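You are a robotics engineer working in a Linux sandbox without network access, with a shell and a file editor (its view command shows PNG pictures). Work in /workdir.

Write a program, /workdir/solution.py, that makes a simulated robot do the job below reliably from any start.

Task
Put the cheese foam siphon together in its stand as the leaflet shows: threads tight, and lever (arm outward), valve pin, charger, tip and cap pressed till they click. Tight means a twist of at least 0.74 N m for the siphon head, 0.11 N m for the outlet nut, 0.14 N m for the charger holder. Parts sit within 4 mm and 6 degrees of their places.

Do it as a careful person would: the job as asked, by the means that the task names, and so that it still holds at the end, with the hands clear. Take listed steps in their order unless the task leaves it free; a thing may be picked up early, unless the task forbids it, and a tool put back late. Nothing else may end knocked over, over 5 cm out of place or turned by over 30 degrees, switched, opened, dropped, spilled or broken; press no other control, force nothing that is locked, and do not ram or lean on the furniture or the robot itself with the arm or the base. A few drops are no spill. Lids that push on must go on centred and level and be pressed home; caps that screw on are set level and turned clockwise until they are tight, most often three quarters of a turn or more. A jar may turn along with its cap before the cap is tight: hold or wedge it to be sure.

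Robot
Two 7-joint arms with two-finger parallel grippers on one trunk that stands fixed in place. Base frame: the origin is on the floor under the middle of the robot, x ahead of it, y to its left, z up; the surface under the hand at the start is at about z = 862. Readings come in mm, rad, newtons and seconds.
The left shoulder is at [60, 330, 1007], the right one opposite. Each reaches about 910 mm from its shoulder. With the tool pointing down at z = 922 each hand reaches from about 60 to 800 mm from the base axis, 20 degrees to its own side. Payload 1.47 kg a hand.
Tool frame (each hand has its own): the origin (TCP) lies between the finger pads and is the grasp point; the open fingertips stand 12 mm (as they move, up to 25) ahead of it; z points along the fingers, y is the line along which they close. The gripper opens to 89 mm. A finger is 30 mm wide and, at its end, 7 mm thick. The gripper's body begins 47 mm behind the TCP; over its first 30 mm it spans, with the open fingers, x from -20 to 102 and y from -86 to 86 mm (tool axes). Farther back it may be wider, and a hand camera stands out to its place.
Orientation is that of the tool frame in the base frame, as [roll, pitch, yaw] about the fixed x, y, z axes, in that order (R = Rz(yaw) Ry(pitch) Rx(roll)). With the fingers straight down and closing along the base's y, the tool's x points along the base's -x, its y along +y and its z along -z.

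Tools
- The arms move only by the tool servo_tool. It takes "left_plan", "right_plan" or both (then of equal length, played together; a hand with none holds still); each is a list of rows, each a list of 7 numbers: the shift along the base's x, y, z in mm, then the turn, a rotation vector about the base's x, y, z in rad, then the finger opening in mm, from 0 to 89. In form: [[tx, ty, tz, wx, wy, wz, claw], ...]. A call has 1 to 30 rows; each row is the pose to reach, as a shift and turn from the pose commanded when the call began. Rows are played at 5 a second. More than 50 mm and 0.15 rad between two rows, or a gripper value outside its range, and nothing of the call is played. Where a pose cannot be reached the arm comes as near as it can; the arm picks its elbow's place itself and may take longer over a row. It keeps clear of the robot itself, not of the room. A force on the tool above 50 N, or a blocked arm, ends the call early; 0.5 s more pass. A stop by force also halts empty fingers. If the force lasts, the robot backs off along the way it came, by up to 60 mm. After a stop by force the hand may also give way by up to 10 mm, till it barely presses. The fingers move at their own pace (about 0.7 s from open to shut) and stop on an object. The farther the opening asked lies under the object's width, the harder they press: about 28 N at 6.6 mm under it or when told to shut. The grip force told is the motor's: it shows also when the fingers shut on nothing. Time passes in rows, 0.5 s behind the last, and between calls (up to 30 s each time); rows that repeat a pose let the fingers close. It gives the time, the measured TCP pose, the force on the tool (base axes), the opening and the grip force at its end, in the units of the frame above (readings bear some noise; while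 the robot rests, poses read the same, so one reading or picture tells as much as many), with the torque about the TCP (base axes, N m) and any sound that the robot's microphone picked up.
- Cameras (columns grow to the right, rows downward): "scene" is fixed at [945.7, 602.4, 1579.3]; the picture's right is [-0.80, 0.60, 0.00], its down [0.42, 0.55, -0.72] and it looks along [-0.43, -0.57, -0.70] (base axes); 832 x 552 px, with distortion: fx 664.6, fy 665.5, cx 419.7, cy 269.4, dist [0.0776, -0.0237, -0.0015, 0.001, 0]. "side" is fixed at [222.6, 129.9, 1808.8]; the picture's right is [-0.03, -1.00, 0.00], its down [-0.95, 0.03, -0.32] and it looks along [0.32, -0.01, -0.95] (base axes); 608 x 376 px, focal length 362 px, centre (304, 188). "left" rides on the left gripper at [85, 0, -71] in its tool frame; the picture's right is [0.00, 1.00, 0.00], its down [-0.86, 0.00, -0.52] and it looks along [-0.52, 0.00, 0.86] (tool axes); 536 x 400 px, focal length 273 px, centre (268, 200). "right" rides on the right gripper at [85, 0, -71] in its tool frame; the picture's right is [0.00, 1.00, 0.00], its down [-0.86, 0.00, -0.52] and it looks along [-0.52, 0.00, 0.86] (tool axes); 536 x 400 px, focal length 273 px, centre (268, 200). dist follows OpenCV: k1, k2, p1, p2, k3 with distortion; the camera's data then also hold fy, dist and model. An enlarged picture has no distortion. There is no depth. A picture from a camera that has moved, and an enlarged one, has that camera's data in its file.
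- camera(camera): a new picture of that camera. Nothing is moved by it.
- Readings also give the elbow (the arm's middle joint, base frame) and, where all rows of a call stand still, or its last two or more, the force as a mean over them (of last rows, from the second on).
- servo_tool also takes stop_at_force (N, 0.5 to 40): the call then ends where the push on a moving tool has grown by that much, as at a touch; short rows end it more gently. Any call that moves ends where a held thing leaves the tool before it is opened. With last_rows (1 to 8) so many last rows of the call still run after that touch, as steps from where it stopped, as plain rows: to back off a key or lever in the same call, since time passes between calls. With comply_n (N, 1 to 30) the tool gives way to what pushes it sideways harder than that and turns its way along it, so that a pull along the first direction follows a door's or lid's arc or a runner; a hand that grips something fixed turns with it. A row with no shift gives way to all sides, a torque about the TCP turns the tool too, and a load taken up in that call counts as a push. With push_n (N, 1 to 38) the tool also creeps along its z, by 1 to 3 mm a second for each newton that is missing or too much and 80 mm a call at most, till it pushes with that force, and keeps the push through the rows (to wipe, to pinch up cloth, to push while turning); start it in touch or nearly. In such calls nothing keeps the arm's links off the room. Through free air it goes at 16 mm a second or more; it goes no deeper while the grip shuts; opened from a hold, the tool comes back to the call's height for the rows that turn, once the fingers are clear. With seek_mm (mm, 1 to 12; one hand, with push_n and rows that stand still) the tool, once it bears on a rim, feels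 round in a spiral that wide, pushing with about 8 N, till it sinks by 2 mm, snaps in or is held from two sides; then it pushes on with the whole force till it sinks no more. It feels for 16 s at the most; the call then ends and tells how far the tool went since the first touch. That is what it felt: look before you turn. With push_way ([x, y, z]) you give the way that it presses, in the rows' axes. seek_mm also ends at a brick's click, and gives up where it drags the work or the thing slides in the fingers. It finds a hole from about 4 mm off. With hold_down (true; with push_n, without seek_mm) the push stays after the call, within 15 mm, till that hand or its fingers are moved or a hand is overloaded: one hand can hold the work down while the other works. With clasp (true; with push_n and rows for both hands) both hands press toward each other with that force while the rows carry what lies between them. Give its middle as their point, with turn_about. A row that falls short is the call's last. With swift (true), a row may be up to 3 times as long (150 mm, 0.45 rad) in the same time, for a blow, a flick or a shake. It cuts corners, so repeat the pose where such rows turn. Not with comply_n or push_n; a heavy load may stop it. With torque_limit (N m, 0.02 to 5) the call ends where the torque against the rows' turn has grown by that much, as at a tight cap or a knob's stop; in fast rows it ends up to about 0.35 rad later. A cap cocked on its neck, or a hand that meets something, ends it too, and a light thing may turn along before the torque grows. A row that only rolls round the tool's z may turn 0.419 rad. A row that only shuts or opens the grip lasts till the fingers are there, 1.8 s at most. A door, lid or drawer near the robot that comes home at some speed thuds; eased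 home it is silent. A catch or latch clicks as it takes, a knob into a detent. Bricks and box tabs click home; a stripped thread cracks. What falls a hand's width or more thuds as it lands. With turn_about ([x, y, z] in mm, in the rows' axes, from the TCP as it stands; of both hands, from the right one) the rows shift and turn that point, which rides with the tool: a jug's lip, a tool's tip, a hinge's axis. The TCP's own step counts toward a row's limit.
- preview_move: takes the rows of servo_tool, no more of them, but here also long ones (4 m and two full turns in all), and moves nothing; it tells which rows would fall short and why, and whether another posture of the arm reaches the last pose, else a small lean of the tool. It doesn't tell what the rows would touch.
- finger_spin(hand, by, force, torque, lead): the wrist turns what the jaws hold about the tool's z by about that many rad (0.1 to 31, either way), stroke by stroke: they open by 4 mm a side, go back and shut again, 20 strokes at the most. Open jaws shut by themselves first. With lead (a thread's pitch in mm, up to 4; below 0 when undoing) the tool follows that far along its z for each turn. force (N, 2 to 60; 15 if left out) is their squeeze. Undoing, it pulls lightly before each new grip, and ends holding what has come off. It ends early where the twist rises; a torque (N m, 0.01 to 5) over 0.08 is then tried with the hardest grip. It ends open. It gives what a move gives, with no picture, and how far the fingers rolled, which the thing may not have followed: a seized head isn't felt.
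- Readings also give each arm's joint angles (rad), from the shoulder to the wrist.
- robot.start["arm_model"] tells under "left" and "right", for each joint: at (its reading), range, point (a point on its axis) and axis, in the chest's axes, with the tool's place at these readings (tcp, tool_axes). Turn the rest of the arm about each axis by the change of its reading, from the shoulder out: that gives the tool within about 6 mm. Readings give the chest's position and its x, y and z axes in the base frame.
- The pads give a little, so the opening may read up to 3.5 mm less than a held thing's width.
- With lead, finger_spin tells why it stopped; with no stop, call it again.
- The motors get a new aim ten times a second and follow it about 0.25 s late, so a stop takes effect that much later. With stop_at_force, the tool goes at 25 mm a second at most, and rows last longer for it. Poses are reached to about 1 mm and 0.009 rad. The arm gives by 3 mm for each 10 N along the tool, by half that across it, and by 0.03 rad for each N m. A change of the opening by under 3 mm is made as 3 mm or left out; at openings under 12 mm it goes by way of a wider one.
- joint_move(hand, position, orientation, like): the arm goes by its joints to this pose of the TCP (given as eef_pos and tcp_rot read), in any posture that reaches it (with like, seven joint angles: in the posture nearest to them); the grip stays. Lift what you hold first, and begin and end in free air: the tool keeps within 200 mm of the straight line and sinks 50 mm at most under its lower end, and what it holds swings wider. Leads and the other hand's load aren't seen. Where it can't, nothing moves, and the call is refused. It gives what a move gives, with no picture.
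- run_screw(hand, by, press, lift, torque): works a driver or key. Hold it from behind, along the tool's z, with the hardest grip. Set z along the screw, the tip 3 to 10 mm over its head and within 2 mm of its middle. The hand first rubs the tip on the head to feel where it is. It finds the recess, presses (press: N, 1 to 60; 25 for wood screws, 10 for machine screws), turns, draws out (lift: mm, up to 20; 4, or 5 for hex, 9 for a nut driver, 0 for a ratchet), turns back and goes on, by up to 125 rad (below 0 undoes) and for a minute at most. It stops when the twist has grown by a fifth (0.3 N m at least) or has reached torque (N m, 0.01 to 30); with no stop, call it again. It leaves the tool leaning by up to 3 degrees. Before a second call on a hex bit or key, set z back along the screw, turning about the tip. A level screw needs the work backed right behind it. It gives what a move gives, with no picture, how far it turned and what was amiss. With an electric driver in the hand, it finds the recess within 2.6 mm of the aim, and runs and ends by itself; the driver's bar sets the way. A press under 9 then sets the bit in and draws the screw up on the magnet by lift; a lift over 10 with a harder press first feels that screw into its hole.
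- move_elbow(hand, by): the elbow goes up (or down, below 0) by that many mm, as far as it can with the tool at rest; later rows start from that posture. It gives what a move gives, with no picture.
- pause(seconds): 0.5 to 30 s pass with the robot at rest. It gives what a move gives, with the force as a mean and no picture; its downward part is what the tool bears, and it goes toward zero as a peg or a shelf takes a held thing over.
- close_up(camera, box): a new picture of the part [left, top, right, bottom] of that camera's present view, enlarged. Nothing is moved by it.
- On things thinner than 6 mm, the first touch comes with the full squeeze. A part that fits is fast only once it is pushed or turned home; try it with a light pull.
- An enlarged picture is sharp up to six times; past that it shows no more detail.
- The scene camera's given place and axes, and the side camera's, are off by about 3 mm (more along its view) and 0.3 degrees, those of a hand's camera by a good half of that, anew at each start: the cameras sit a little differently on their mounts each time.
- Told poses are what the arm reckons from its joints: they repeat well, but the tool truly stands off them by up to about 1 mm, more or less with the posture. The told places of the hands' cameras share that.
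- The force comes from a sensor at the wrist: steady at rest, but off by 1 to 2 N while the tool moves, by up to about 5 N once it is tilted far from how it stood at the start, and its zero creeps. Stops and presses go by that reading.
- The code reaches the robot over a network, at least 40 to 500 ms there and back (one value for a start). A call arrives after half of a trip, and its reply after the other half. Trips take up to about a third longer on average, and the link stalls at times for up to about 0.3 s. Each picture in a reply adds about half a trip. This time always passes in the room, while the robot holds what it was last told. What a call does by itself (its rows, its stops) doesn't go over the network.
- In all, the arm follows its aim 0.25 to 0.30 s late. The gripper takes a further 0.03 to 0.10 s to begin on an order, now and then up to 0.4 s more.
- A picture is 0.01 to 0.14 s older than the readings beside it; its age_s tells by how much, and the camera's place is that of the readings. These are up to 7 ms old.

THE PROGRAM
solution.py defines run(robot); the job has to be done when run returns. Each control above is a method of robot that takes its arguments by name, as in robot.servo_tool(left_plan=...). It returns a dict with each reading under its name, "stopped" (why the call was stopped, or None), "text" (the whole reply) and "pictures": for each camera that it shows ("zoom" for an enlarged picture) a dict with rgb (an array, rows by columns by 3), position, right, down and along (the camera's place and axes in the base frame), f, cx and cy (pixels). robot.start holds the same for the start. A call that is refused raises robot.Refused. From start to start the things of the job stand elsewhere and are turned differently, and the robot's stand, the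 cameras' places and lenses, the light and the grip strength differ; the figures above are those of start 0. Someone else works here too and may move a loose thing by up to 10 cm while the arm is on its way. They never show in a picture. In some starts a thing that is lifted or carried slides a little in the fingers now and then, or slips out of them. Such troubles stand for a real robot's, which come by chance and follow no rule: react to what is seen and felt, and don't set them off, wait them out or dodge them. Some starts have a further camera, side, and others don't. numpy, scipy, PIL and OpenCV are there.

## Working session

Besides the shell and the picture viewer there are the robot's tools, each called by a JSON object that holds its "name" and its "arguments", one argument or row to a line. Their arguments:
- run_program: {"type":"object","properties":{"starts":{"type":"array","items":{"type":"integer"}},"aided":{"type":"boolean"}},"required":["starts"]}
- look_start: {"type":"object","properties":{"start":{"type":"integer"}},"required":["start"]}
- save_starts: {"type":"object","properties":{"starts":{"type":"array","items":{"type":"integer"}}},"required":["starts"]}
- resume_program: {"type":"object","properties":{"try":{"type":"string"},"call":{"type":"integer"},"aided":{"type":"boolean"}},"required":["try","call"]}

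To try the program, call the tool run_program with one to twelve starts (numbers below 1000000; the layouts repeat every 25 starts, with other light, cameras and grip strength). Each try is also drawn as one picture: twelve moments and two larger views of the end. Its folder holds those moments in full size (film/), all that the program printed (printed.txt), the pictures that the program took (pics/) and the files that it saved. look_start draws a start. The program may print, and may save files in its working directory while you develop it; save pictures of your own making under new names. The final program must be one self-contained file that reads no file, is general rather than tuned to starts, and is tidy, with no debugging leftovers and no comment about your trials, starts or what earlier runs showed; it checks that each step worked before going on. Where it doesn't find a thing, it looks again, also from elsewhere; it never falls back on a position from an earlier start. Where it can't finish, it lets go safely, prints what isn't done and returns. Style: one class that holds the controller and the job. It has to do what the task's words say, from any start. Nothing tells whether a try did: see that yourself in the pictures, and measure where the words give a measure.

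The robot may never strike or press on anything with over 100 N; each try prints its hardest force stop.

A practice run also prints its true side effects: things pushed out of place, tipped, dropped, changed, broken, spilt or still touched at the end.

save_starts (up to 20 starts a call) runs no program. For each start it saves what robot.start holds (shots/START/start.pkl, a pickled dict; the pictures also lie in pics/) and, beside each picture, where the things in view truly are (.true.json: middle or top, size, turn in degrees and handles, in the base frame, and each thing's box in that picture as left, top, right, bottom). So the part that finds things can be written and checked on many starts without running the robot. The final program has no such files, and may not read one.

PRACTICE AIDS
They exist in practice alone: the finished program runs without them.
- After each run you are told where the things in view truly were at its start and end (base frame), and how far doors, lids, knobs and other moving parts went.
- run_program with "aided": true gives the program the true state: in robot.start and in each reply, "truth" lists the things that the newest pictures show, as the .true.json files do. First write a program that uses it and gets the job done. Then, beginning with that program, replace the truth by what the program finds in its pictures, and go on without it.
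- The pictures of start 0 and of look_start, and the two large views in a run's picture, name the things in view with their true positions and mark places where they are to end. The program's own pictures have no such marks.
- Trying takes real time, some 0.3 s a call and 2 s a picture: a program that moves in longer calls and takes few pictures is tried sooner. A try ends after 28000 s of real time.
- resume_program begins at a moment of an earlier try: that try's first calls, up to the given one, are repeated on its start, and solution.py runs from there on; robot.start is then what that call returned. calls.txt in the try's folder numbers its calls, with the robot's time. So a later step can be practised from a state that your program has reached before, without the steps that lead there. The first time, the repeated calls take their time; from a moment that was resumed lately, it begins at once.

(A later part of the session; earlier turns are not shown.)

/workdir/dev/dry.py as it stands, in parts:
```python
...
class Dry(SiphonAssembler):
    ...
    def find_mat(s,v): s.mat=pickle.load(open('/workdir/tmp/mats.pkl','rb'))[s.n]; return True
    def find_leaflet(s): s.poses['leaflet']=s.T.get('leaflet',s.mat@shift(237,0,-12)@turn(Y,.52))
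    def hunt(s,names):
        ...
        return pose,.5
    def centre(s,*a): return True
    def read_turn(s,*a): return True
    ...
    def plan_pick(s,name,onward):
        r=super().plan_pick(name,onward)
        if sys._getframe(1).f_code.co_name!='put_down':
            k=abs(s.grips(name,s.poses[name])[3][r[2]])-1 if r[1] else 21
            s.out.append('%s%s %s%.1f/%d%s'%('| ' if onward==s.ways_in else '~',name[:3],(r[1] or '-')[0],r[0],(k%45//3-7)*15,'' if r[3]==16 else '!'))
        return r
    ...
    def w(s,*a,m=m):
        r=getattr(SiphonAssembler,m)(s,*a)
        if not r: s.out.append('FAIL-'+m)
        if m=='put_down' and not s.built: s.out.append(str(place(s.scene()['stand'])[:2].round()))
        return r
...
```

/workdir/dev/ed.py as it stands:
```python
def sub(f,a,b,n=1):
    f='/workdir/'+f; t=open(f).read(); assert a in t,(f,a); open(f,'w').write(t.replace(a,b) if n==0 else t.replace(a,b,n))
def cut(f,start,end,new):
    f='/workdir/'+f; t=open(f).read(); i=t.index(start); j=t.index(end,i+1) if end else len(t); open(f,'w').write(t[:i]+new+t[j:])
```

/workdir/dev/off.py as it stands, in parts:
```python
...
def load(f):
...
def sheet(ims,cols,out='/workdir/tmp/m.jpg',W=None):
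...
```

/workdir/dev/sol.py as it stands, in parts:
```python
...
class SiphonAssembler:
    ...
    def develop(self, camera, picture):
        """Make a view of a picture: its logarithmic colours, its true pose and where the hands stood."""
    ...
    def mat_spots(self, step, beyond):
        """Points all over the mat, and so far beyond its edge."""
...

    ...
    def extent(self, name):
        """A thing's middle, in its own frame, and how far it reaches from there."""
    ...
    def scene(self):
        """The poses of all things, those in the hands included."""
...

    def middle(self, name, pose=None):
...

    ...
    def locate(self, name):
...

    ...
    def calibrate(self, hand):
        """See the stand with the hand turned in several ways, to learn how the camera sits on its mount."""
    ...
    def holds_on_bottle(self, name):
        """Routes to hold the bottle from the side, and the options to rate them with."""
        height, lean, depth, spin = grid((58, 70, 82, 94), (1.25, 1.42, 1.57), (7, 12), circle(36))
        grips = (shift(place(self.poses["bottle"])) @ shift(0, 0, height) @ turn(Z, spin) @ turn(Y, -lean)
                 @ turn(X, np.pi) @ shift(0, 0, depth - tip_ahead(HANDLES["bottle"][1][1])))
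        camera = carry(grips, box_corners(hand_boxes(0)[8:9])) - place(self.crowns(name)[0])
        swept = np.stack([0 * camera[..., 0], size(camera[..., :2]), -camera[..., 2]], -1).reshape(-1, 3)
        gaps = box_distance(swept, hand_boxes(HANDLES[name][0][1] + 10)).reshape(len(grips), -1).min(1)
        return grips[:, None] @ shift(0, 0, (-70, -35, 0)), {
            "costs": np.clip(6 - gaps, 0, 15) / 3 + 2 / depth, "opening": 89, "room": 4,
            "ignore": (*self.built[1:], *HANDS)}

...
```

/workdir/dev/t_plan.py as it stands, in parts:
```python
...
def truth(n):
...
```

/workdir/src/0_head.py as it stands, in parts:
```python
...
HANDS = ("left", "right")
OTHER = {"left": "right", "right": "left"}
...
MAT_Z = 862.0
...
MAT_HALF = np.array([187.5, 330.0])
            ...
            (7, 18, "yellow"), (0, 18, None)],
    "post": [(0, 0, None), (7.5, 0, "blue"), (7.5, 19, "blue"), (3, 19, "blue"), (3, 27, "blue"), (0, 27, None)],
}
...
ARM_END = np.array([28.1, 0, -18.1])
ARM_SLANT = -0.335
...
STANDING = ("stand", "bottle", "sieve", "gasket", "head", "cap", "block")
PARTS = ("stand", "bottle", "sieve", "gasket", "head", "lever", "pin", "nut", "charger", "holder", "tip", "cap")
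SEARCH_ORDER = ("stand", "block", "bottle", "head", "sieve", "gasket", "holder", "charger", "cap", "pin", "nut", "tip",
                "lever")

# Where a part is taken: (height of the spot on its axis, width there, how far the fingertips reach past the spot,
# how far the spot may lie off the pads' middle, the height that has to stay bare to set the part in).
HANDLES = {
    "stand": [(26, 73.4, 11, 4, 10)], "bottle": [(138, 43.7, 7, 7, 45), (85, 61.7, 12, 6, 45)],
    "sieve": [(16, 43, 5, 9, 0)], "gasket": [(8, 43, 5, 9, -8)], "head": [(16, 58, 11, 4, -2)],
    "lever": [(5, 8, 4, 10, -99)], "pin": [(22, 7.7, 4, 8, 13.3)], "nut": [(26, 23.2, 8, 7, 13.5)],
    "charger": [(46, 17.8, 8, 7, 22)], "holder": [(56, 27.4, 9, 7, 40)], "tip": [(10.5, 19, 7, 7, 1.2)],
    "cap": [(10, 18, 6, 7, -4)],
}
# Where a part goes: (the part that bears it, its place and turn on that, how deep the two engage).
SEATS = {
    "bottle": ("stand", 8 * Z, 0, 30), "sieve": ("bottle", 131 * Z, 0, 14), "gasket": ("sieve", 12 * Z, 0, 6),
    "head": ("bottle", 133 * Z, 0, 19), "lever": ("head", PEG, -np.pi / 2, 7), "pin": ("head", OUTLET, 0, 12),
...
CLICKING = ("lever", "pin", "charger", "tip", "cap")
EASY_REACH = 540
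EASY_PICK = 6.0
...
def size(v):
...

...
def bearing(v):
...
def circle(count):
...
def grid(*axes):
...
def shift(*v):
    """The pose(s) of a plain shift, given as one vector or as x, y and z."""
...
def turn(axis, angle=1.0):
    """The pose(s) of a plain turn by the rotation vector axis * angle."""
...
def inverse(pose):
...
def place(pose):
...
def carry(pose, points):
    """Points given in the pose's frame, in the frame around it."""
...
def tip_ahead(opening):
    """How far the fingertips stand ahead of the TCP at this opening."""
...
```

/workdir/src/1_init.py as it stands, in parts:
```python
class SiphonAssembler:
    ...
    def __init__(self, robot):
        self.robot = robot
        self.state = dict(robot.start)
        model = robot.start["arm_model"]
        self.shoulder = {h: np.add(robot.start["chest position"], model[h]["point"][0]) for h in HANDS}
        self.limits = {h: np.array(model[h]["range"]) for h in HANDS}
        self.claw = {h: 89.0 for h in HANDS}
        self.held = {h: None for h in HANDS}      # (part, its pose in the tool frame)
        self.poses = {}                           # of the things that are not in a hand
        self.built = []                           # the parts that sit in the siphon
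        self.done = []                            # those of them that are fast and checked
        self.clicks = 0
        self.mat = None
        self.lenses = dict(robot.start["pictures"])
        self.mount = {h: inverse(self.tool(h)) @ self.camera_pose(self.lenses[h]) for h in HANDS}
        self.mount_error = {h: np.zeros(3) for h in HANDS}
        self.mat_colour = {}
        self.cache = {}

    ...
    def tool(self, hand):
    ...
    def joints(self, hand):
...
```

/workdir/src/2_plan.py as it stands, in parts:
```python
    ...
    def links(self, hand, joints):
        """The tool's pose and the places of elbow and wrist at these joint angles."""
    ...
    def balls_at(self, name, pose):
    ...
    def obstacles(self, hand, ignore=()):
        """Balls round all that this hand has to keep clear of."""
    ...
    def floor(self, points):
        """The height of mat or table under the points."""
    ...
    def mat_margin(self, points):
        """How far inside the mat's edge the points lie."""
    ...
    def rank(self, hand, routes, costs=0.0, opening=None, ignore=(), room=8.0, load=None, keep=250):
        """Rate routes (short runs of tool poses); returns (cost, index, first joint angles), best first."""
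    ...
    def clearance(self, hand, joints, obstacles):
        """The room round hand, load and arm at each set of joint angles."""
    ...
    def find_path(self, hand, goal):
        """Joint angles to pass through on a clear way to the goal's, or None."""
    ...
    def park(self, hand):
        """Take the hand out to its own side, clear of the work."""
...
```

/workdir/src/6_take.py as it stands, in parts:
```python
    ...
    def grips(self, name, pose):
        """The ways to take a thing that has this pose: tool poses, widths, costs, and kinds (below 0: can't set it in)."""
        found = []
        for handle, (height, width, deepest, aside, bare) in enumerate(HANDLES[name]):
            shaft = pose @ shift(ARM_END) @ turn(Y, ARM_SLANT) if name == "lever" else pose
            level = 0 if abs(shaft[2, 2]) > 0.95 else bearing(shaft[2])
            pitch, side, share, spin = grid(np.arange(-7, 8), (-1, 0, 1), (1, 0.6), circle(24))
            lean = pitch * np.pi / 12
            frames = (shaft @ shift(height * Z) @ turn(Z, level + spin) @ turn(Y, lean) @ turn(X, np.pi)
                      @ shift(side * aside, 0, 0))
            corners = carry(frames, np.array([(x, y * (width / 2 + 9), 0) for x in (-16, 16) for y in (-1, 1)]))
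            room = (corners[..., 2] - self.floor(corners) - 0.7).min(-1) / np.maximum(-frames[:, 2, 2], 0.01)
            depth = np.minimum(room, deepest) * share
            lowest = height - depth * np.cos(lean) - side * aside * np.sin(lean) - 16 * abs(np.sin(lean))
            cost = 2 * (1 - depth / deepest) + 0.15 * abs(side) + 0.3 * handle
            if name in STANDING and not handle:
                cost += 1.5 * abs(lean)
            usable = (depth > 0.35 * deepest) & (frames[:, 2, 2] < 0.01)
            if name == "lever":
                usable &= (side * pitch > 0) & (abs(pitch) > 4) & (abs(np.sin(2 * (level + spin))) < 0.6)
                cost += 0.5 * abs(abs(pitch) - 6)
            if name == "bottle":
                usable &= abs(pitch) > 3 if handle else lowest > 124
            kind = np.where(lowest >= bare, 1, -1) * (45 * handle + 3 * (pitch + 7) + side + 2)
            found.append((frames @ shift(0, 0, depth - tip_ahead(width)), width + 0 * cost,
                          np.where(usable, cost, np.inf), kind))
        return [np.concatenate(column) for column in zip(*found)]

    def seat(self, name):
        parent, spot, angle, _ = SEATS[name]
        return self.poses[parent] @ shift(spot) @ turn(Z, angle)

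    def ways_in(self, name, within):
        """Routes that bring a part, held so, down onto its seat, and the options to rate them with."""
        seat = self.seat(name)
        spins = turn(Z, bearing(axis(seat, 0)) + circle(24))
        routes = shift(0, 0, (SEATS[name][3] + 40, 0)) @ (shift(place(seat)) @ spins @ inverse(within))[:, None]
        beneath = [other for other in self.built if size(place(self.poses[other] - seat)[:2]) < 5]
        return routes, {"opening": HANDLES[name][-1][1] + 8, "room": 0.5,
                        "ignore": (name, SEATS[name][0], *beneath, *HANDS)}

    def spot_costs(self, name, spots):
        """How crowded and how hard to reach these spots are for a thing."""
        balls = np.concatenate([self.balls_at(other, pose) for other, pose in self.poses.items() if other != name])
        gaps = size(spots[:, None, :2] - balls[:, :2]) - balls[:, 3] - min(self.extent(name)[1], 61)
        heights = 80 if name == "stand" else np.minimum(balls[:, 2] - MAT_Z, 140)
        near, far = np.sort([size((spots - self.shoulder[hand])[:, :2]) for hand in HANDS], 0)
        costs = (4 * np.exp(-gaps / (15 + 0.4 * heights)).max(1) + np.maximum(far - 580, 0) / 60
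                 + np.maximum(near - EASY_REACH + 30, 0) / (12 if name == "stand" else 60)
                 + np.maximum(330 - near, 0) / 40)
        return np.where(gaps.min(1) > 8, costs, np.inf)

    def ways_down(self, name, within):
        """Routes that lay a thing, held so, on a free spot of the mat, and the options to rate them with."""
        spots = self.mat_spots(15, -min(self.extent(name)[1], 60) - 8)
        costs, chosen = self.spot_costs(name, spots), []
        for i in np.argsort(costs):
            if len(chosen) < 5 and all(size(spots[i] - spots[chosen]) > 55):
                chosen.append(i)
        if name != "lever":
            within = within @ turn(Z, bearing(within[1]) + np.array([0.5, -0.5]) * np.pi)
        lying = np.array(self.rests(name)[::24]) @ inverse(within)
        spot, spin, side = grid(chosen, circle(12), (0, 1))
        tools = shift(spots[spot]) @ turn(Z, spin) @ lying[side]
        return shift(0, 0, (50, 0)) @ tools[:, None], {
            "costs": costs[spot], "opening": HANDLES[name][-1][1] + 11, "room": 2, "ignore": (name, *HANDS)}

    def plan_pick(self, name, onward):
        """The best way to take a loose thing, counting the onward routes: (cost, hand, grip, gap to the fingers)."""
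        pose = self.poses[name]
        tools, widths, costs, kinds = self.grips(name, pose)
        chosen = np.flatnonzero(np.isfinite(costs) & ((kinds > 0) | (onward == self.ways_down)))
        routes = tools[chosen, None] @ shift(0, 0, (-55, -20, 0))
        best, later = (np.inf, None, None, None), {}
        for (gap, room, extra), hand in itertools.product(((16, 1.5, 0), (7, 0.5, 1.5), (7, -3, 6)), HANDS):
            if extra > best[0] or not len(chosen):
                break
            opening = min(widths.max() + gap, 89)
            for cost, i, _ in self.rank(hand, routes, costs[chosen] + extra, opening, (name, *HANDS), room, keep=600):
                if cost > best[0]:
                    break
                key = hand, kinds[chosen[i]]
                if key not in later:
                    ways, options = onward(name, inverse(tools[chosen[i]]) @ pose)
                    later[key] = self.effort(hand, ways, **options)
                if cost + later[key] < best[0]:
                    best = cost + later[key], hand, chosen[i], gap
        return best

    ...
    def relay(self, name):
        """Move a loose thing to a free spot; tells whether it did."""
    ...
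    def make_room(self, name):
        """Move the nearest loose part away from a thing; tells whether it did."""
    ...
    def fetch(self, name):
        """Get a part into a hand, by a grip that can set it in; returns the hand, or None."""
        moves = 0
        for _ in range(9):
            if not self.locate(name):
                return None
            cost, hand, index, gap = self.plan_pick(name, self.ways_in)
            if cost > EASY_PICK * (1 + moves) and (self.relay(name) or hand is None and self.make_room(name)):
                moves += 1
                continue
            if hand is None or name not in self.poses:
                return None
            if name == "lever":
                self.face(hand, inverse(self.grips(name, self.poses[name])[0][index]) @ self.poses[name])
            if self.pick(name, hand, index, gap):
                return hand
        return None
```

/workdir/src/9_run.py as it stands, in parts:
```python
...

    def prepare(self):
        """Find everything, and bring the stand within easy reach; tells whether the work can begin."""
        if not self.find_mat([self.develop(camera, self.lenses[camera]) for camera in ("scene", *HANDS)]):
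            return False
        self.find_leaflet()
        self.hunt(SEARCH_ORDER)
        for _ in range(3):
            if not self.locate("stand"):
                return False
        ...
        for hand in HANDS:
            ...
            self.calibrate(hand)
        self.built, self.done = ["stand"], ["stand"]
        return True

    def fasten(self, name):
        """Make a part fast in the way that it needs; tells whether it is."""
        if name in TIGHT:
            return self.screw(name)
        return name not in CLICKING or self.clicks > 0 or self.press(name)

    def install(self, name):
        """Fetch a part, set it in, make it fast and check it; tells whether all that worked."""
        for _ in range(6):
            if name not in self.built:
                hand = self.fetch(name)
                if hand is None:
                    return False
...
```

```bash
cd /workdir; python3 - <<'E'
import sys; sys.path.insert(0,'dev')
from ed import *
sub('src/0_head.py','''    "post": [''','''    "siphon": [(0, 0, None), (31, 0, None), (31, 250, None), (0, 250, None)],
    "post": [''')
sub('src/6_take.py','''        balls = np.concatenate([self.balls_at(other, pose) for other, pose in self.poses.items() if other != name])
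''','''        things = {other: pose for other, pose in self.poses.items() if other != name}
        if "stand" in things:
            things["siphon"] = things["stand"]
        balls = np.concatenate([self.balls_at(*thing) for thing in things.items()])
''')
sub('src/9_run.py','''        self.built, self.done = ["stand"], ["stand"]
        return True
''','''        self.built, self.done = ["stand"], ["stand"]
        for name in PARTS[2:]:
            if name in self.poses and self.hemmed_in(name):
                self.relay(name)
        return True

    def hemmed_in(self, name):
        """Whether a part lies so near to the stand that it would be hard to take from beside the siphon."""
        if size((self.middle(name) - self.middle("stand"))[:2]) > 140:
            return False
        self.poses["siphon"] = self.poses["stand"]
        cost = self.plan_pick(name, self.ways_down)[0]
        del self.poses["siphon"]
        return cost > max(EASY_PICK, self.plan_pick(name, self.ways_down)[0] + 2)
''')
E
cat > dev/dryall <<'E'
#!/bin/bash
cd /workdir; dev/mk >/dev/null; export OMP_NUM_THREADS=1 OPENBLAS_NUM_THREADS=1
echo "$@" | xargs -n1 -P2 python3 dev/dry.py > tmp/dry.txt 2>&1
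grep -v '^The siphon' tmp/dry.txt | sed 's/| [a-z]* [lr][012]\.[0-9]\/[-0-9]* /./g' | cut -c1-420
E
chmod +x dev/dryall; dev/dryall 0 2 4 5 6 8 9 10 11 12 13 14 15 16 17 18 19
```

```text
0 ...........calls 380 40s
2 ~sta r3.4/0 [498. -74.] ~gas l1.2/0 ~gas l1.2/0 ~lev l2.3/90 ~lev l2.0/-90 ~tip l2.3/90 ~tip l1.5/90 .......| cha r8.1/-90! ~cha r9.0/-90! ..| tip -inf/0! ~tip l2.6/-60 ..calls 431 75s
4 ~pin -inf/0! ~pin l3.0/90 ~pin l3.0/90 ~cha l3.4/90 ~cha l2.6/90 ~hol l2.9/105 ~hol l2.5/90 ~cap r2.0/0 ~cap l1.7/0 .VIEWS2 ......FAIL-crown FAIL-screw ....VIEWS2 calls 407 92s
5 ~sta l2.6/0 [460. -21.] ~sie l1.6/0 ~sie l1.5/0 ~hol l1.6/90 ~hol l1.5/90 ....| lev r8.2/90! ~lev r9.6/90! .......VIEWS2 calls 411 74s
Traceback (most recent call last):
  File "/workdir/dev/dry.py", line 36, in hunt
    for k in names: s.poses[k]=s.settled(k,s.T[k],place(s.T[k])+380*Z)
                                           ~~~^^^
KeyError: 'block'
8  calls 0 0s
Not fitted: charger, holder, tip, cap
6 ~gas r1.7/0 ~gas r1.5/0 ~pin r2.7/-90 ~pin l2.2/90 .......| cha -inf/0! ~cha -inf/0! ~hol r1.5/-90 | cha -inf/0! ~cha -inf/0! ~tip r1.7/-90 | cha -inf/0! ~cha -inf/0! ~tip r1.4/-90 | cha -inf/0! ~cha -inf/0! ~tip r1.4/-90 | cha -inf/0! ~cha -inf/0! ~tip r1.4/-90 | cha -inf/0! ~cha -inf/0! ~tip r1.4/-90 | cha -inf/0! ~cha -inf/0! ~tip r1.4/-90 | cha -inf/0! ~cha -inf/0! ~tip r1.4/-90 | cha -inf/0! ~cha -inf/0! ~tip 
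Not fitted: nut, charger, holder, tip, cap
9 ~sta r9.8/0 [581. -84.] ~sta r9.5/0 [581. -84.] ~sta r9.5/0 [581. -84.] ~sie l1.7/0 ~sie l1.3/0 ~nut r2.2/90 ~nut l1.5/-90 ~cha l3.2/-105 ~cha r2.6/-90 .......FAIL-steady FAIL-screw FAIL-steady FAIL-screw FAIL-steady FAIL-screw VIEWS1 FAIL-steady FAIL-screw VIEWS0 FAIL-steady FAIL-screw VIEWS0 FAIL-steady SHORT(let_go 32) FAIL-screw VIEWS0 calls 304 110s
10 ~lev r3.7/-90 ~lev l2.0/-90 ~pin r2.2/-90 ~pin l1.8/90 ~nut r1.2/90 ~nut l1.1/-90 .....| pin l8.6/90! ~pin r2.0/90 ......calls 406 50s
12 ~sie l1.9/0 ~sie l1.7/0 ~tip r2.4/-75 ~tip l1.7/-90 ..VIEWS2 .........calls 384 61s
11 ~sta r8.0/0 [549. -68.] ~sta r7.7/0 [549. -68.] ~sta r7.7/0 [549. -68.] ~pin l2.1/-90 ~pin r2.0/-90 ~cha l2.0/-90 ~cha l2.0/-90 ~hol l2.8/-60 ~hol l2.6/90 ...VIEWS2 ........calls 431 87s
13 ~tip l1.4/90 ~tip l1.4/90 ...........VIEWS2 calls 386 50s
Not fitted: lever, pin, nut, charger, holder, tip, cap
14 ~sta r1.8/0 [ 343. -151.] ~lev -inf/0! ~lev -inf/0! ~nut l1.3/90 ~nut l1.2/90 ~cha l1.8/-90 ~cha r1.7/90 ....| lev -inf/0! ~lev -inf/0! ~cha l1.3/-90 | lev -inf/0! ~lev -inf/0! ~hol r1.6/-90 | lev -inf/0! ~lev -inf/0! ~hol r1.2/-90 | lev -inf/0! ~lev -inf/0! ~hol r1.2/-90 | lev -inf/0! ~lev -inf/0! ~hol r1.2/-90 | lev -inf/0! ~lev -inf/0! ~hol r1.2/-90 | lev -inf/0! ~lev -inf/0! ~hol r1.2/-90 | lev -inf/0! ~lev -i
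Traceback (most recent call last):
  File "/workdir/dev/dry.py", line 36, in hunt
    for k in names: s.poses[k]=s.settled(k,s.T[k],place(s.T[k])+380*Z)
                                           ~~~^^^
KeyError: 'block'
16  calls 0 0s
15 ~sta l3.4/0 [420.  46.] ~gas l1.9/0 ~gas l1.5/0 ~pin -inf/0! ~pin r4.3/90! ~pin r4.3/90! ~nut r3.7/-90 ~nut r3.1/-105 ~hol r2.4/90 ~hol r2.1/90 ..VIEWS2 ..FAIL-steady FAIL-screw .......VIEWS2 calls 409 73s
Not fitted: lever, pin, nut, charger, holder, tip, cap
17 ~sta l4.6/0 [520. 139.] ~sie l0.9/0 ~sie l0.6/0 ~nut l1.3/105 ~nut l0.9/90 ~tip r2.0/-105 ~tip l1.1/-90 .VIEWS1 ...| lev -inf/0! ~lev -inf/0! ~cap r1.1/0 | lev -inf/0! ~lev -inf/0! ~tip r1.9/-105 | lev -inf/0! ~lev -inf/0! ~nut l1.6/90 | lev -inf/0! ~lev -inf/0! ~hol l0.7/-90 | lev -inf/0! ~lev -inf/0! ~hol l0.5/-90 | lev -inf/0! ~lev -inf/0! ~hol l0.5/-90 | lev -inf/0! ~lev -inf/0! ~hol l0.5/-90 | lev -inf/0! ~le
Not fitted: lever, pin, nut, charger, holder, tip, cap
18 ~sta l3.5/0 [416.  45.] ~gas l2.1/0 ~gas l1.4/0 ~cap r2.4/15 ~cap l1.2/0 ....| lev -inf/0! ~lev -inf/0! ~hol l3.0/-105 | lev -inf/0! ~lev -inf/0! ~pin l2.3/-90 | lev -inf/0! ~lev -inf/0! ~tip r2.2/90 | lev -inf/0! ~lev -inf/0! ~tip r1.8/90 | lev -inf/0! ~lev -inf/0! ~tip r1.8/90 | lev -inf/0! ~lev -inf/0! ~tip r1.8/90 | lev -inf/0! ~lev -inf/0! ~tip r1.8/90 | lev -inf/0! ~lev -inf/0! ~tip r1.8/90 | lev -inf/0! ~le
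19 ~sta l3.5/0 [458.  14.] ~nut l2.7/90 ~nut l2.7/90 ~tip r2.4/-90 ~tip l1.4/-90 ~cap l2.2/15 ~cap l1.2/0 ....| lev r4.1/-90! ......calls 396 68s
```

```bash
cd /workdir; sed -i "s/for k in names: s.poses\[k\]=/for k in set(names)\&set(s.T): s.poses[k]=/" dev/dry.py; cat >> dev/off.py <<'E'
def plan_view(s,text='',k=0.62):
    im=np.full((int(750*k),int(860*k),3),235,np.uint8)
    px=lambda p:(int((430-p[1])*k),int((950-p[0])*k))
    cv2.fillPoly(im,[np.array([px(carry(s.mat,np.r_[MAT_HALF*c,0])) for c in((1,1),(1,-1),(-1,-1),(-1,1))])],(200,230,200))
    for h in HANDS: cv2.circle(im,px(s.shoulder[h]),int(540*k),(255,150,150),1)
    for n,p in s.poses.items():
        for b in s.balls_at(n,p): cv2.circle(im,px(b),max(int(b[3]*k),1),(150,150,150),-1)
    for n,p in s.poses.items(): cv2.putText(im,n[:3],px(s.middle(n)+(-4,14,0)),0,.4,(0,0,200),1)
    cv2.putText(im,text,(4,16),0,.6,(0,0,0),1); return im
E
cat > tmp/a.py <<'E'
import sys; sys.path.insert(0,'/workdir/dev')
from dry import *
ims=[]
for n in (9,11,2,6,14,17,18,5,8):
    s=Dry(n); s.find_mat(0); s.find_leaflet(); s.hunt(SEARCH_ORDER); ims.append(plan_view(s,str(n)))
    for k in('lever','charger'):
        t=truth(n)[k]
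        if (n,k[0]) in((6,'c'),(2,'c'),(14,'l'),(17,'l'),(18,'l'),(5,'l'),(17,'c')): print(n,k,t['centre'],t['tilt'],t['foot_top_z'])
sheet(ims,3)
E
python3 tmp/a.py
```

```text
2 charger [546.0, -257.0, 871.0] 90 [859.0, 883.0]
6 charger [642.0, -342.0, 859.0] 90 [848.0, 870.0]
14 lever [455.0, -190.0, 870.0] 111 [854.0, 887.0]
17 lever [816.0, 58.0, 868.0] 93 [857.0, 878.0]
17 charger [501.0, -223.0, 876.0] 90 [866.0, 886.0]
18 lever [748.0, 6.0, 856.0] 93 [845.0, 866.0]
5 lever [508.0, -236.0, 868.0] 93 [857.0, 878.0]
```

View /workdir/tmp/m.jpg

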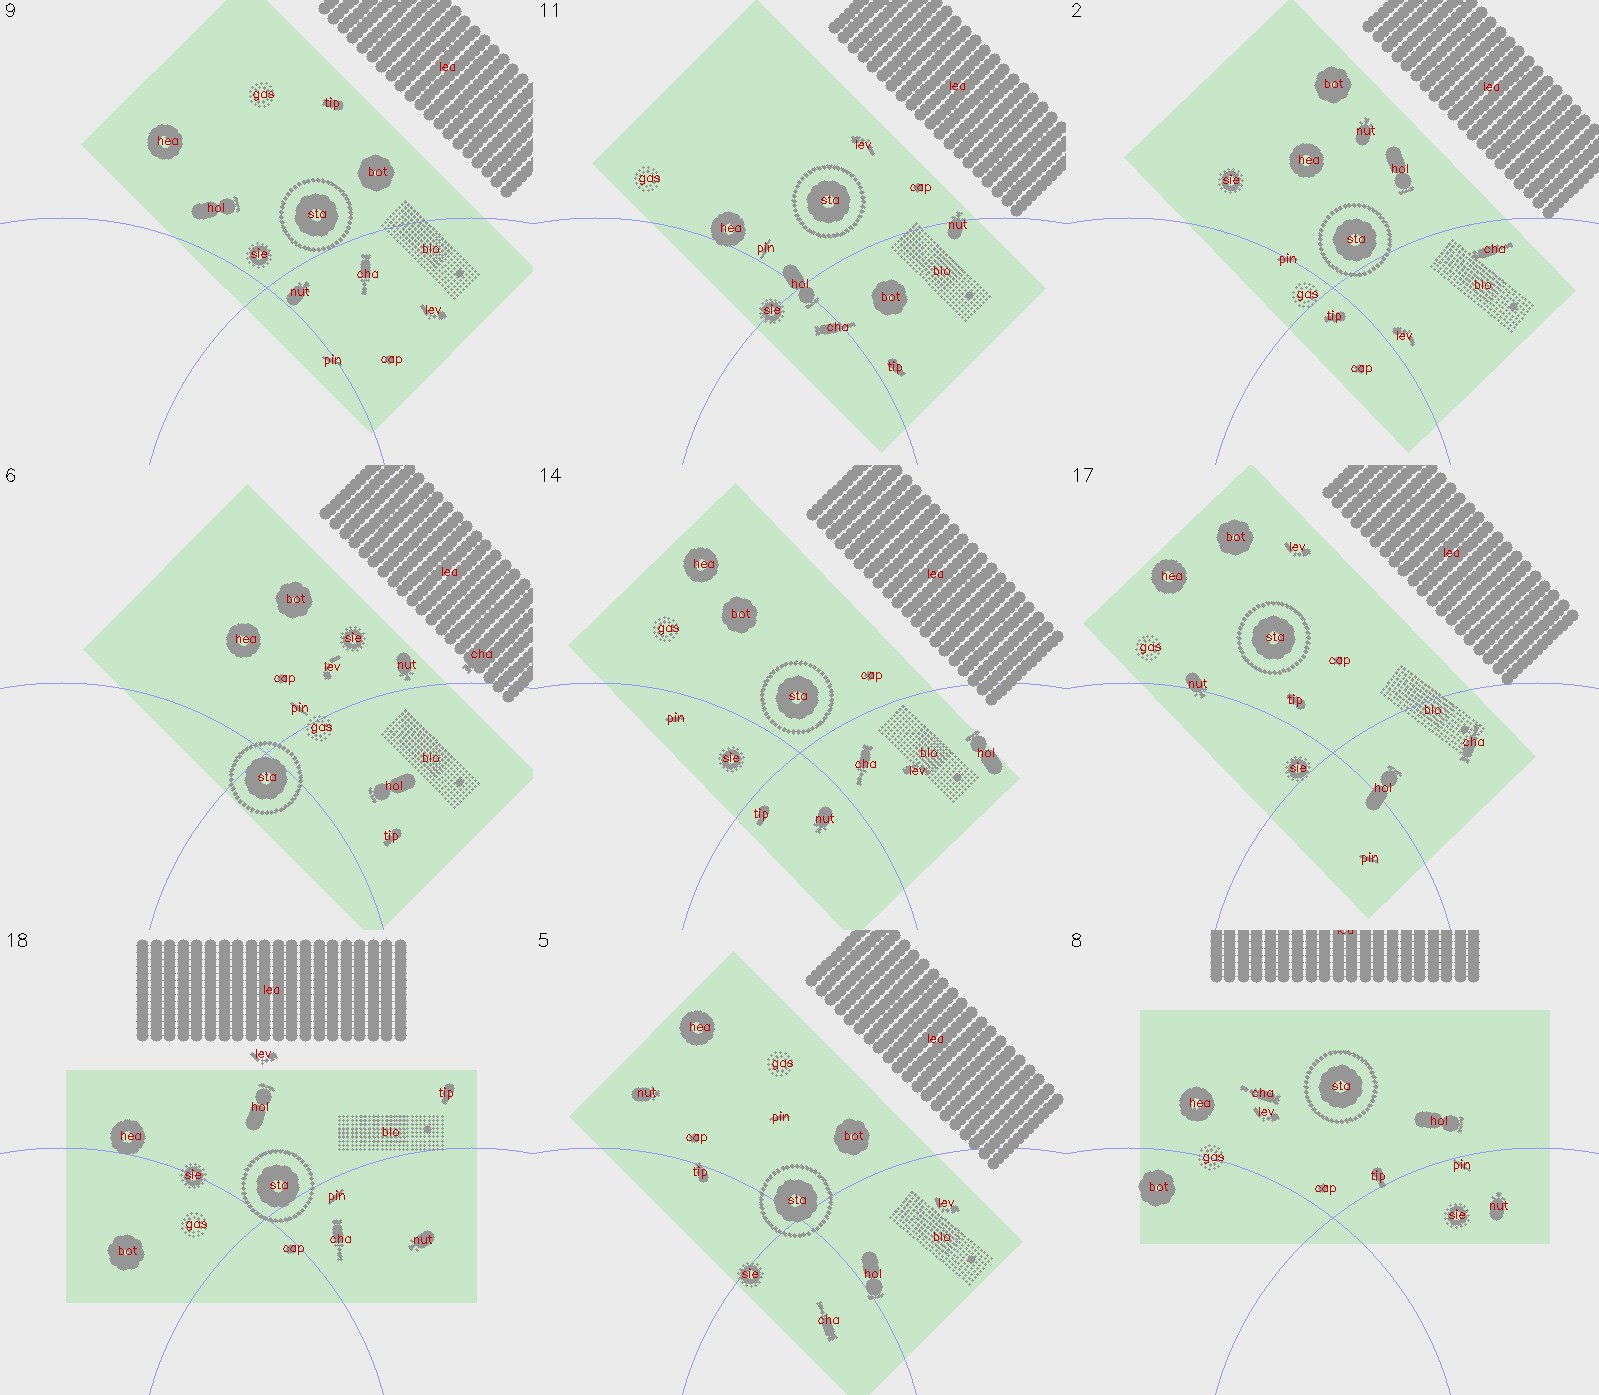

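```bash
cd /workdir; python3 - <<'E'
import sys; sys.path.insert(0,'dev')
from ed import *
cut('src/0_head.py','# Where a part is taken','# Where a part goes','''# Where a part is taken: (height of the spot on its axis, width there, how far the fingertips reach past the spot,
# how far the spot may lie off the pads' middle, the height that has to stay bare to set the part in).
# With no bare height, the lying part is taken by its two ends, only to be laid elsewhere.
HANDLES = {
    "stand": [(26, 73.4, 11, 4, 10)], "bottle": [(85, 61.7, 12, 6, 45), (138, 43.7, 7, 7, 45)],
    "sieve": [(16, 43, 5, 9, 0)], "gasket": [(8, 43, 5, 9, -8)], "head": [(16, 58, 11, 4, -2)],
    "lever": [(5, 8, 4, 10, -99), (5, 10.1, 6, 7, None)], "pin": [(22, 7.7, 4, 8, 13.3), (15, 30, 4, 7, None)],
    "nut": [(26, 23.2, 8, 7, 13.5)], "charger": [(46, 17.8, 8, 7, 22), (28, 17.8, 8, 7, 22)],
    "holder": [(56, 27.4, 9, 7, 40), (28, 27.4, 9, 7, 40)], "tip": [(10.5, 19, 7, 7, 1.2), (16.5, 33, 7, 7, None)],
    "cap": [(10, 18, 6, 7, -4)],
}
''')
sub('src/0_head.py','"siphon": [(0, 0, None), (31, 0, None), (31, 250, None), (0, 250, None)]','"siphon": [(0, 0, None), (60, 0, None), (60, 9, None), (31, 9, None), (31, 250, None), (0, 250, None)]')
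sub('src/0_head.py','EASY_REACH = 540','EASY_REACH = 520')
for f in ('6_take','7_set','8_fasten'):
    t=open('src/%s.py'%f).read().replace('HANDLES[name][-1][1]','WIDTHS[name]').replace('HANDLES[name][0][1]','WIDTHS[name]').replace('HANDLES["bottle"][1][1]','WIDTHS["bottle"]'); open('src/%s.py'%f,'w').write(t)
sub('src/0_head.py','# Where a part goes','WIDTHS = {name: handles[0][1] for name, handles in HANDLES.items()}\n# Where a part goes')
cut('src/6_take.py','        found = []\n        for handle','    def seat(','''        found = []
        pitch, side, share, spin = grid(np.arange(-7, 8), np.arange(-2, 3), (1, 0.6), circle(36))
        lean = pitch * np.pi / 12
        for handle, (height, width, deepest, aside, bare) in enumerate(HANDLES[name]):
            shaft = pose @ shift(height * Z)
            if bare is None:
                shaft = shaft @ turn(Z, bearing(shaft[2])) @ turn(X, np.pi / 2)
            elif name == "lever":
                shaft = pose @ shift(ARM_END) @ turn(Y, ARM_SLANT) @ shift(height * Z)
            level = 0 if abs(shaft[2, 2]) > 0.95 else bearing(shaft[2])
            offset = np.choose(side + 2, (-12.5, -aside, 0, aside, 12.5))
            frames = shaft @ turn(Z, level + spin) @ turn(Y, lean) @ turn(X, np.pi) @ shift(offset, 0, 0)
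            corners = carry(frames, np.array([(x, y * (width / 2 + 9), 0) for x in (-15.5, 15.5) for y in (-1, 1)]))
            room = (corners[..., 2] - self.floor(corners) - 0.7).min(-1) / np.maximum(-frames[:, 2, 2], 0.01)
            depth = np.minimum(room, deepest) * share
            lowest = height - depth * np.cos(lean) - offset * np.sin(lean) - 16 * abs(np.sin(lean))
            cost = 2 * (1 - depth / deepest) + 0.15 * abs(side) ** 3 + 2 * (bare is None) + np.maximum(2.5 - depth, 0)
            usable = (depth > 1.2) & (frames[:, 2, 2] < 0.01)
            setting = (bare is not None and lowest >= bare) & (abs(side) < 2) & (depth > 0.35 * deepest)
            if name == "bottle":
                usable &= lowest > 124 if handle else abs(pitch) > 3
            elif name in STANDING:
                cost += 1.5 * abs(lean) * abs(pose[2, 2])
            elif bare is None:
                usable &= (abs(pose[2, 2]) < 0.5) & (abs(np.cos(spin)) > 0.85)
                usable &= (name != "lever") | (carry(inverse(pose), place(frames))[:, 0] < 1)
            elif name == "lever":
                usable &= abs(pitch) > 2
                setting &= (side * pitch > 0) & (abs(pitch) > 4) & (abs(np.sin(2 * (level + spin))) < 0.6)
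                cost += 0.5 * abs(abs(pitch) - 6) + (side * pitch <= 0)
            found.append((frames @ shift(0, 0, depth - tip_ahead(width)), width + 0 * cost, np.where(usable, cost, np.inf),
                          np.where(setting, 1, -1) * (75 * handle + 5 * (pitch + 7) + side + 3)))
        return [np.concatenate(column) for column in zip(*found)]

''')
cut('src/6_take.py','    def spot_costs(','        if name != "lever":','''    def gaps(self, spots, name, pose):
        """How far each spot (rows) is from each ball (columns) of a thing, seen from above, and the balls' heights."""
        balls = self.balls_at(name, pose)
        return size(spots[:, None, :2] - balls[:, :2]) - balls[:, 3], balls[:, 2] - MAT_Z

    def spans(self, spots):
        """How far the spots are from the nearer and from the farther shoulder."""
        return np.sort([size((spots - self.shoulder[hand])[:, :2]) for hand in HANDS], 0)

    def free_spots(self, name):
        """A few roomy spots for a thing within easy reach, and their costs."""
        if name == "stand":
            return self.site[None], np.zeros(1)
        reach = min(self.extent(name)[1], 45)
        spots = self.mat_spots(15, -reach - 15)
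        things = [thing for thing in {**self.poses, "siphon": shift(self.site)}.items() if thing[0] != name]
        gaps, heights = (np.hstack(column) for column in zip(*(self.gaps(spots, *thing) for thing in things)))
        near, far = self.spans(spots)
        costs = (4 * np.exp((reach - gaps) / (15 + 0.4 * np.minimum(heights, 140))).max(1)
                 + 20 * (gaps.min(1) < reach + 8) + (np.maximum(far - 600, 0) + abs(np.clip(near, 330, 520) - near)) / 80)
        chosen = []
        for i in np.argsort(costs):
            if len(chosen) < 5 and all(size(spots[i] - spots[chosen]) > 55):
                chosen.append(i)
        return spots[chosen], costs[chosen]

    def ways_down(self, name, within):
        """Routes that lay a thing, held so, on a free spot of the mat, and the options to rate them with."""
        spots, costs = self.free_spots(name)
''')
sub('src/6_take.py','grid(chosen, circle(12), (0, 1))','grid(range(len(spots)), circle(12), (0, 1))')
cut('src/6_take.py','        chosen = np.flatnonzero(np.isfinite(costs)','            for cost, i, _ in self.rank(','''        allowed = np.isfinite(costs) & ((kinds > 0) | (onward == self.ways_down))
        best, later = (np.inf, None, None, None), {}
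        for (gap, room, extra), width, hand in itertools.product(((16, 1.5, 0), (7, 0.5, 1.5), (6, -2.5, 6)),
                                                                 np.unique(widths), HANDS):
            chosen = np.flatnonzero(allowed & (widths == width) & (costs + extra < best[0]))
            if not len(chosen):
                continue
            routes, opening = tools[chosen, None] @ shift(0, 0, (-55, -20, 0)), min(width + gap, 89)
''')
sub('src/1_init.py','        self.mat = None\n','        self.mat = None\n        self.site = None                          # where the stand is to be\n')
cut('src/9_run.py','    def prepare(','    def fasten(','''    def choose_site(self):
        """The best place for the stand: where it is, unless a hand can't work on the siphon from above there."""
        here = place(self.poses["stand"])
        spots = np.r_[[here], self.mat_spots(10, -50)]
        near, far = self.spans(spots)
        costs = (np.maximum(near - EASY_REACH, 0) / 8 + np.maximum(370 - near, 0) / 30 + np.maximum(far - 600, 0) / 50
                 + size(spots - here) / 250 + np.maximum(80 - self.mat_margin(spots), 0) / 60)
        for name, pose in self.poses.items():
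            gap = self.gaps(spots, name, pose)[0].min(1) - 60
            if name != "stand":
                costs += np.clip(1 - gap / 50, 0, 1) + (gap < 10) * (0.5 if name in PARTS else 99)
        return here if near[0] < EASY_REACH + 25 and far[0] < 720 else spots[np.argmin(costs)]

    def in_the_way(self, name):
        """Whether a part lies where the stand is to be, or would be hard to take from beside the siphon."""
        gap = self.gaps(self.site[None], name, self.poses[name])[0].min() - 60
        if gap < 10 and size(place(self.poses["stand"]) - self.site) > 10:
            return True
        if gap > 70 or name == "bottle":
            return False
        self.poses["siphon"] = shift(self.site)
        cost = self.plan_pick(name, self.ways_down)[0]
        del self.poses["siphon"]
        return cost > EASY_PICK and cost > self.plan_pick(name, self.ways_down)[0] + 2

    def prepare(self):
        """Find everything, and give the stand a clear place within reach; tells whether the work can begin."""
        if not self.find_mat([self.develop(camera, self.lenses[camera]) for camera in ("scene", *HANDS)]):
            return False
        self.find_leaflet()
        self.hunt(SEARCH_ORDER)
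        for hand in HANDS:
            if self.locate("stand"):
                self.park(OTHER[hand])
                self.calibrate(hand)
        for _ in range(4):
            if not self.locate("stand"):
                return False
            self.site = self.choose_site()
            for name in PARTS[1:]:
                if name in self.poses and self.in_the_way(name):
                    self.relay(name)
            if size(place(self.poses["stand"]) - self.site) < 10 or self.relay("stand"):
                break
            self.make_room("stand")
        self.built, self.done = ["stand"], ["stand"]
        return self.locate("stand")

''')
sub('dev/dry.py','if r[1] else 21','if r[1] else 37')
sub('dev/dry.py','(k%45//3-7)*15','(k%75//5-7)*15+1000*(k//75)')
sub('dev/dry.py',"co_name!='put_down'","co_name not in('put_down','in_the_way')")
sub('dev/dry.py',"if m=='put_down' and not s.built:","if m=='pick' and a[0]=='stand':")
sub('dev/dry.py',"place(s.scene()['stand'])[:2]","s.site[:2]")
sub('src/6_take.py','''            if cost > EASY_PICK * (1 + moves) and (self.relay(name) or hand is None and self.make_room(name)):''','''            if (moves < 4 and cost > EASY_PICK * (1 + moves)
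                    and (self.relay(name) or hand is None and self.make_room(name))):''')
E
dev/dryall 2 4 5 6 8 9 11 14 15 16 17 18
```

```text
2 ~sta l0.4/0 [518. -85.] .......| cha r8.4/75! ~cha r1.8/1090 ....calls 416 51s
4 ~pin l2.9/90 .......FAIL-crown FAIL-screw ....calls 415 75s
5 ~sta l0.4/0 [480. -24.] ....| lev r8.6/-90! ~lev r4.7/910 .......calls 421 52s
Not fitted: charger, holder, tip, cap
6 .......| cha -inf/0! ~cha -inf/0! ~hol r1.5/-90 | cha -inf/0! ~cha -inf/0! ~tip r1.4/-90 | cha -inf/0! ~cha -inf/0! ~tip r1.3/-90 | cha -inf/0! ~cha -inf/0! ~tip r1.3/-90 | cha -inf/0! calls 295 56s
Not fitted: cap
8 ~sta r0.8/-15 [494. 100.] ....| lev -inf/0! ~lev l5.2/90! .......FAIL-pick .FAIL-pick .FAIL-pick .FAIL-pick .FAIL-pick .FAIL-pick .FAIL-pick .FAIL-pick .FAIL-pick calls 402 67s
9 ~nut l1.7/-90 ~sta r0.4/0 [484. -63.] .....| pin -inf/0! ~pin r3.1/-90 ....| tip r3.2/-105 .calls 431 59s
11 ~tip r2.0/90 ~sta r0.2/0 [340. -82.] .VIEWS2 ..VIEWS2 .VIEWS1 | lev r3.1/-90 ......calls 412 62s
14 ~sie l0.6/0 ~sta l0.2/0 [505.  72.] ....| lev -inf/0! ~lev l4.8/1090 .......calls 426 52s
16 ~pin r2.3/-90 ~sta l0.4/0 [504.  62.] .......| cha r3.1/-105 ...calls 417 53s
15 ~sta l0.4/0 [426.  77.] ...........VIEWS2 calls 399 70s
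17 ~sie l0.8/0 ~sta l0.6/0 [447.  52.] ....| lev -inf/0! ~lev r7.3/45 .......calls 435 62s
18 ~cap l1.2/0 ~sta l0.1/0 [428.   2.] .VIEWS2 ...FAIL-steady FAIL-screw | lev -inf/0! ~lev r7.4/45 .......calls 428 66s
```

```bash
cd /workdir; python3 - <<'E'
import sys; sys.path.insert(0,'dev')
from ed import *
sub('dev/dry.py','''    def centre(s''','''    def reach(s,hand,routes,costs=0.0,**o):
        r=super().reach(hand,routes,costs,**o)
        if r is None:
            k=s.rank(hand,routes,costs,**o); ob=s.obstacles(hand); f=sys._getframe(1).f_code.co_name
            s.out.append('<%s %s n%d c%s>'%(f,hand[0],len(k),s.clearance(hand,np.array([s.joints(hand)]+[q[2] for q in k[:1]]),ob).round()))
            d={k:v for k,v in s.__dict__.items() if k not in('robot','cache','lenses')}
            pickle.dump((d,hand,routes,costs,o),open('/workdir/tmp/fail%d_%s.pkl'%(s.n,f),'wb'))
        return r
    def centre(s''')
E
dev/dryall 4 8 11 18
```

```text
Not fitted: cap
8 ~sta r0.8/-15 [494. 100.] ....| lev -inf/0! ~lev l5.2/90! .......<pick l n2 c[40. 36.]> FAIL-pick .<pick l n2 c[40. 36.]> FAIL-pick .<pick l n2 c[40. 36.]> FAIL-pick .<pick l n2 c[40. 36.]> FAIL-pick .<pick l n2 c[40. 36.]> FAIL-pick .<pick l n2 c[40. 36.]> FAIL-pick .<pick l n2 c[40. 36.]> FAIL-pick .<pick l n2 c[40. 36.]> FAIL-pick .<pick l n2 c[40. 36.]> FAIL-pick calls 402 80s
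4 ~pin l2.9/90 ......<park l n84 c[21. 40.]> .<park l n84 c[23. 40.]> <crown l n32 c[-31.  21.]> <crown l n61 c[-31.  20.]> <crown l n75 c[-31.  22.]> FAIL-crown FAIL-screw <park l n83 c[-76.  40.]> ....calls 415 94s
11 ~tip r2.0/90 ~sta r0.2/0 [340. -82.] .<observe l n650 c[25. 31.]> VIEWS2 ..<observe r n322 c[40. 37.]> VIEWS2 .<observe r n311 c[40. 40.]> <observe r n311 c[40. 40.]> VIEWS1 | lev r3.1/-90 ......calls 412 66s
18 ~cap l1.2/0 ~sta l0.1/0 [428.   2.] .<observe r n610 c[38. 40.]> VIEWS2 ...<steady r n1003 c[40. 39.]> FAIL-steady FAIL-screw | lev -inf/0! ~lev r7.4/45 .....<park l n84 c[25. 40.]> .<park l n84 c[34. 40.]> .calls 428 70s
```

```bash
cd /workdir; cat > tmp/a.py <<'E'
import sys; sys.path.insert(0,'/workdir/dev')
from dry import *
for f in sorted(glob.glob('tmp/fail*.pkl')):
    d,hand,routes,costs,o=pickle.load(open(f,'rb')); s=Dry(d['n']); s.__dict__.update(d)
    k=s.rank(hand,routes,costs,**o); a=s.joints(hand); b=np.array(k[0][2]); ob=s.obstacles(hand)
    path=np.linspace(a,b,14); P=place(s.links(hand,path)[0]); t=time.time(); p=s.find_path(hand,b)
    print(f[8:],hand,a.round(1),b.round(1),P[0].round(),P[-1].round(),'other',place(s.tool(OTHER[hand])).round(),p and len(p),'%.1fs'%(time.time()-t))
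    if not p: print('    dev',size(P-np.linspace(P[0],P[-1],14)).max().round(),(P[:,2].min()-P[[0,-1],2].min()).round(),s.clearance(hand,path,ob).round())
E
python3 tmp/a.py
```

```text
11_observe.pkl right [-0.5 -0.4 -0.   1.9 -0.   1.7  0. ] [ 0.6 -0.4  1.   2.5 -0.9  1.5  2.2] [ 367. -498. 1157.] [ 239.  -47. 1022.] other [ 340.  -82. 1060.] None 0.8s
    dev 85.0 0.0 [ 40.  40.  40.  40.  39. -10. -48. -91. -59. -55. -58. -28.   7.  40.]
18_observe.pkl right [-0.   0.1  0.   2.5 -1.7 -0.9  0. ] [ 1.3 -0.2 -0.   2.6 -1.4  1.   2.3] [ 423. -102.  940.] [321.   1. 925.] other [ 426.    5. 1066.] None 0.4s
    dev 82.0 -58.0 [ 38.  26.   3. -10. -13. -12. -16. -17. -15.  -5.   8.  22.  35.  40.]
18_park.pkl left [ 1.3  0.8  0.   1.3 -0.9  2.   2.3] [-0.5 -0.4 -0.   1.9  0.   1.7  0. ] [391. -62. 977.] [ 367.  498. 1157.] other [ 398.   13. 1147.] None 0.1s
    dev 127.0 0.0 [ 34.  -3. -36. -68. -82. -58. -14.  37.  40.  40.  40.  40.  40.  40.]
18_steady.pkl right [ 2.5  0.4 -1.   2.3  1.9 -1.  -0.7] [ 1.4  0.5  0.   2.  -1.3  1.8  2.5] [ 321.    1. 1020.] [361.  41. 952.] other [ 367.  498. 1157.] None 0.1s
    dev 339.0 -192.0 [  40.   40.   40.   40.   13.  -29.  -62.  -83. -105. -114.  -98.  -57.  -12.   39.]
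4_crown.pkl left [ 1.5  0.2  0.   2.1 -1.4  1.7 -0.8] [ 0.9  0.2 -0.   1.4  0.   1.6  0.1] [ 330.  -83. 1068.] [ 390.  -67. 1125.] other [387. -42. 955.] None 0.2s
    dev 76.0 -24.0 [ -31.  -59.  -88. -115. -137. -124.  -97.  -68.  -39.  -13.   -7.   -5.    2.   22.]
4_park.pkl left [ 1.5  0.1  0.   2.  -1.4  1.8 -0.9] [-0.5 -0.4 -0.   1.9  0.   1.7  0. ] [ 330.  -83. 1113.] [ 367.  498. 1157.] other [365.  20. 977.] None 0.1s
    dev 149.0 -18.0 [ -76. -123. -106.  -55.  -16.   13.   36.   40.   40.   40.   40.   40.   40.   40.]
8_pick.pkl left [-0.5 -0.4 -0.   1.9  0.   1.7  0. ] [ 1.   0.7 -0.6  1.2  0.2  1.5 -0.6] [ 367.  498. 1157.] [538.   4. 945.] other [ 367. -498. 1157.] None 0.4s
    dev 111.0 0.0 [40. 40. 40. 40. 40. 40. 40. 40. 40. 40.  8.  1. 17. 36.]
```

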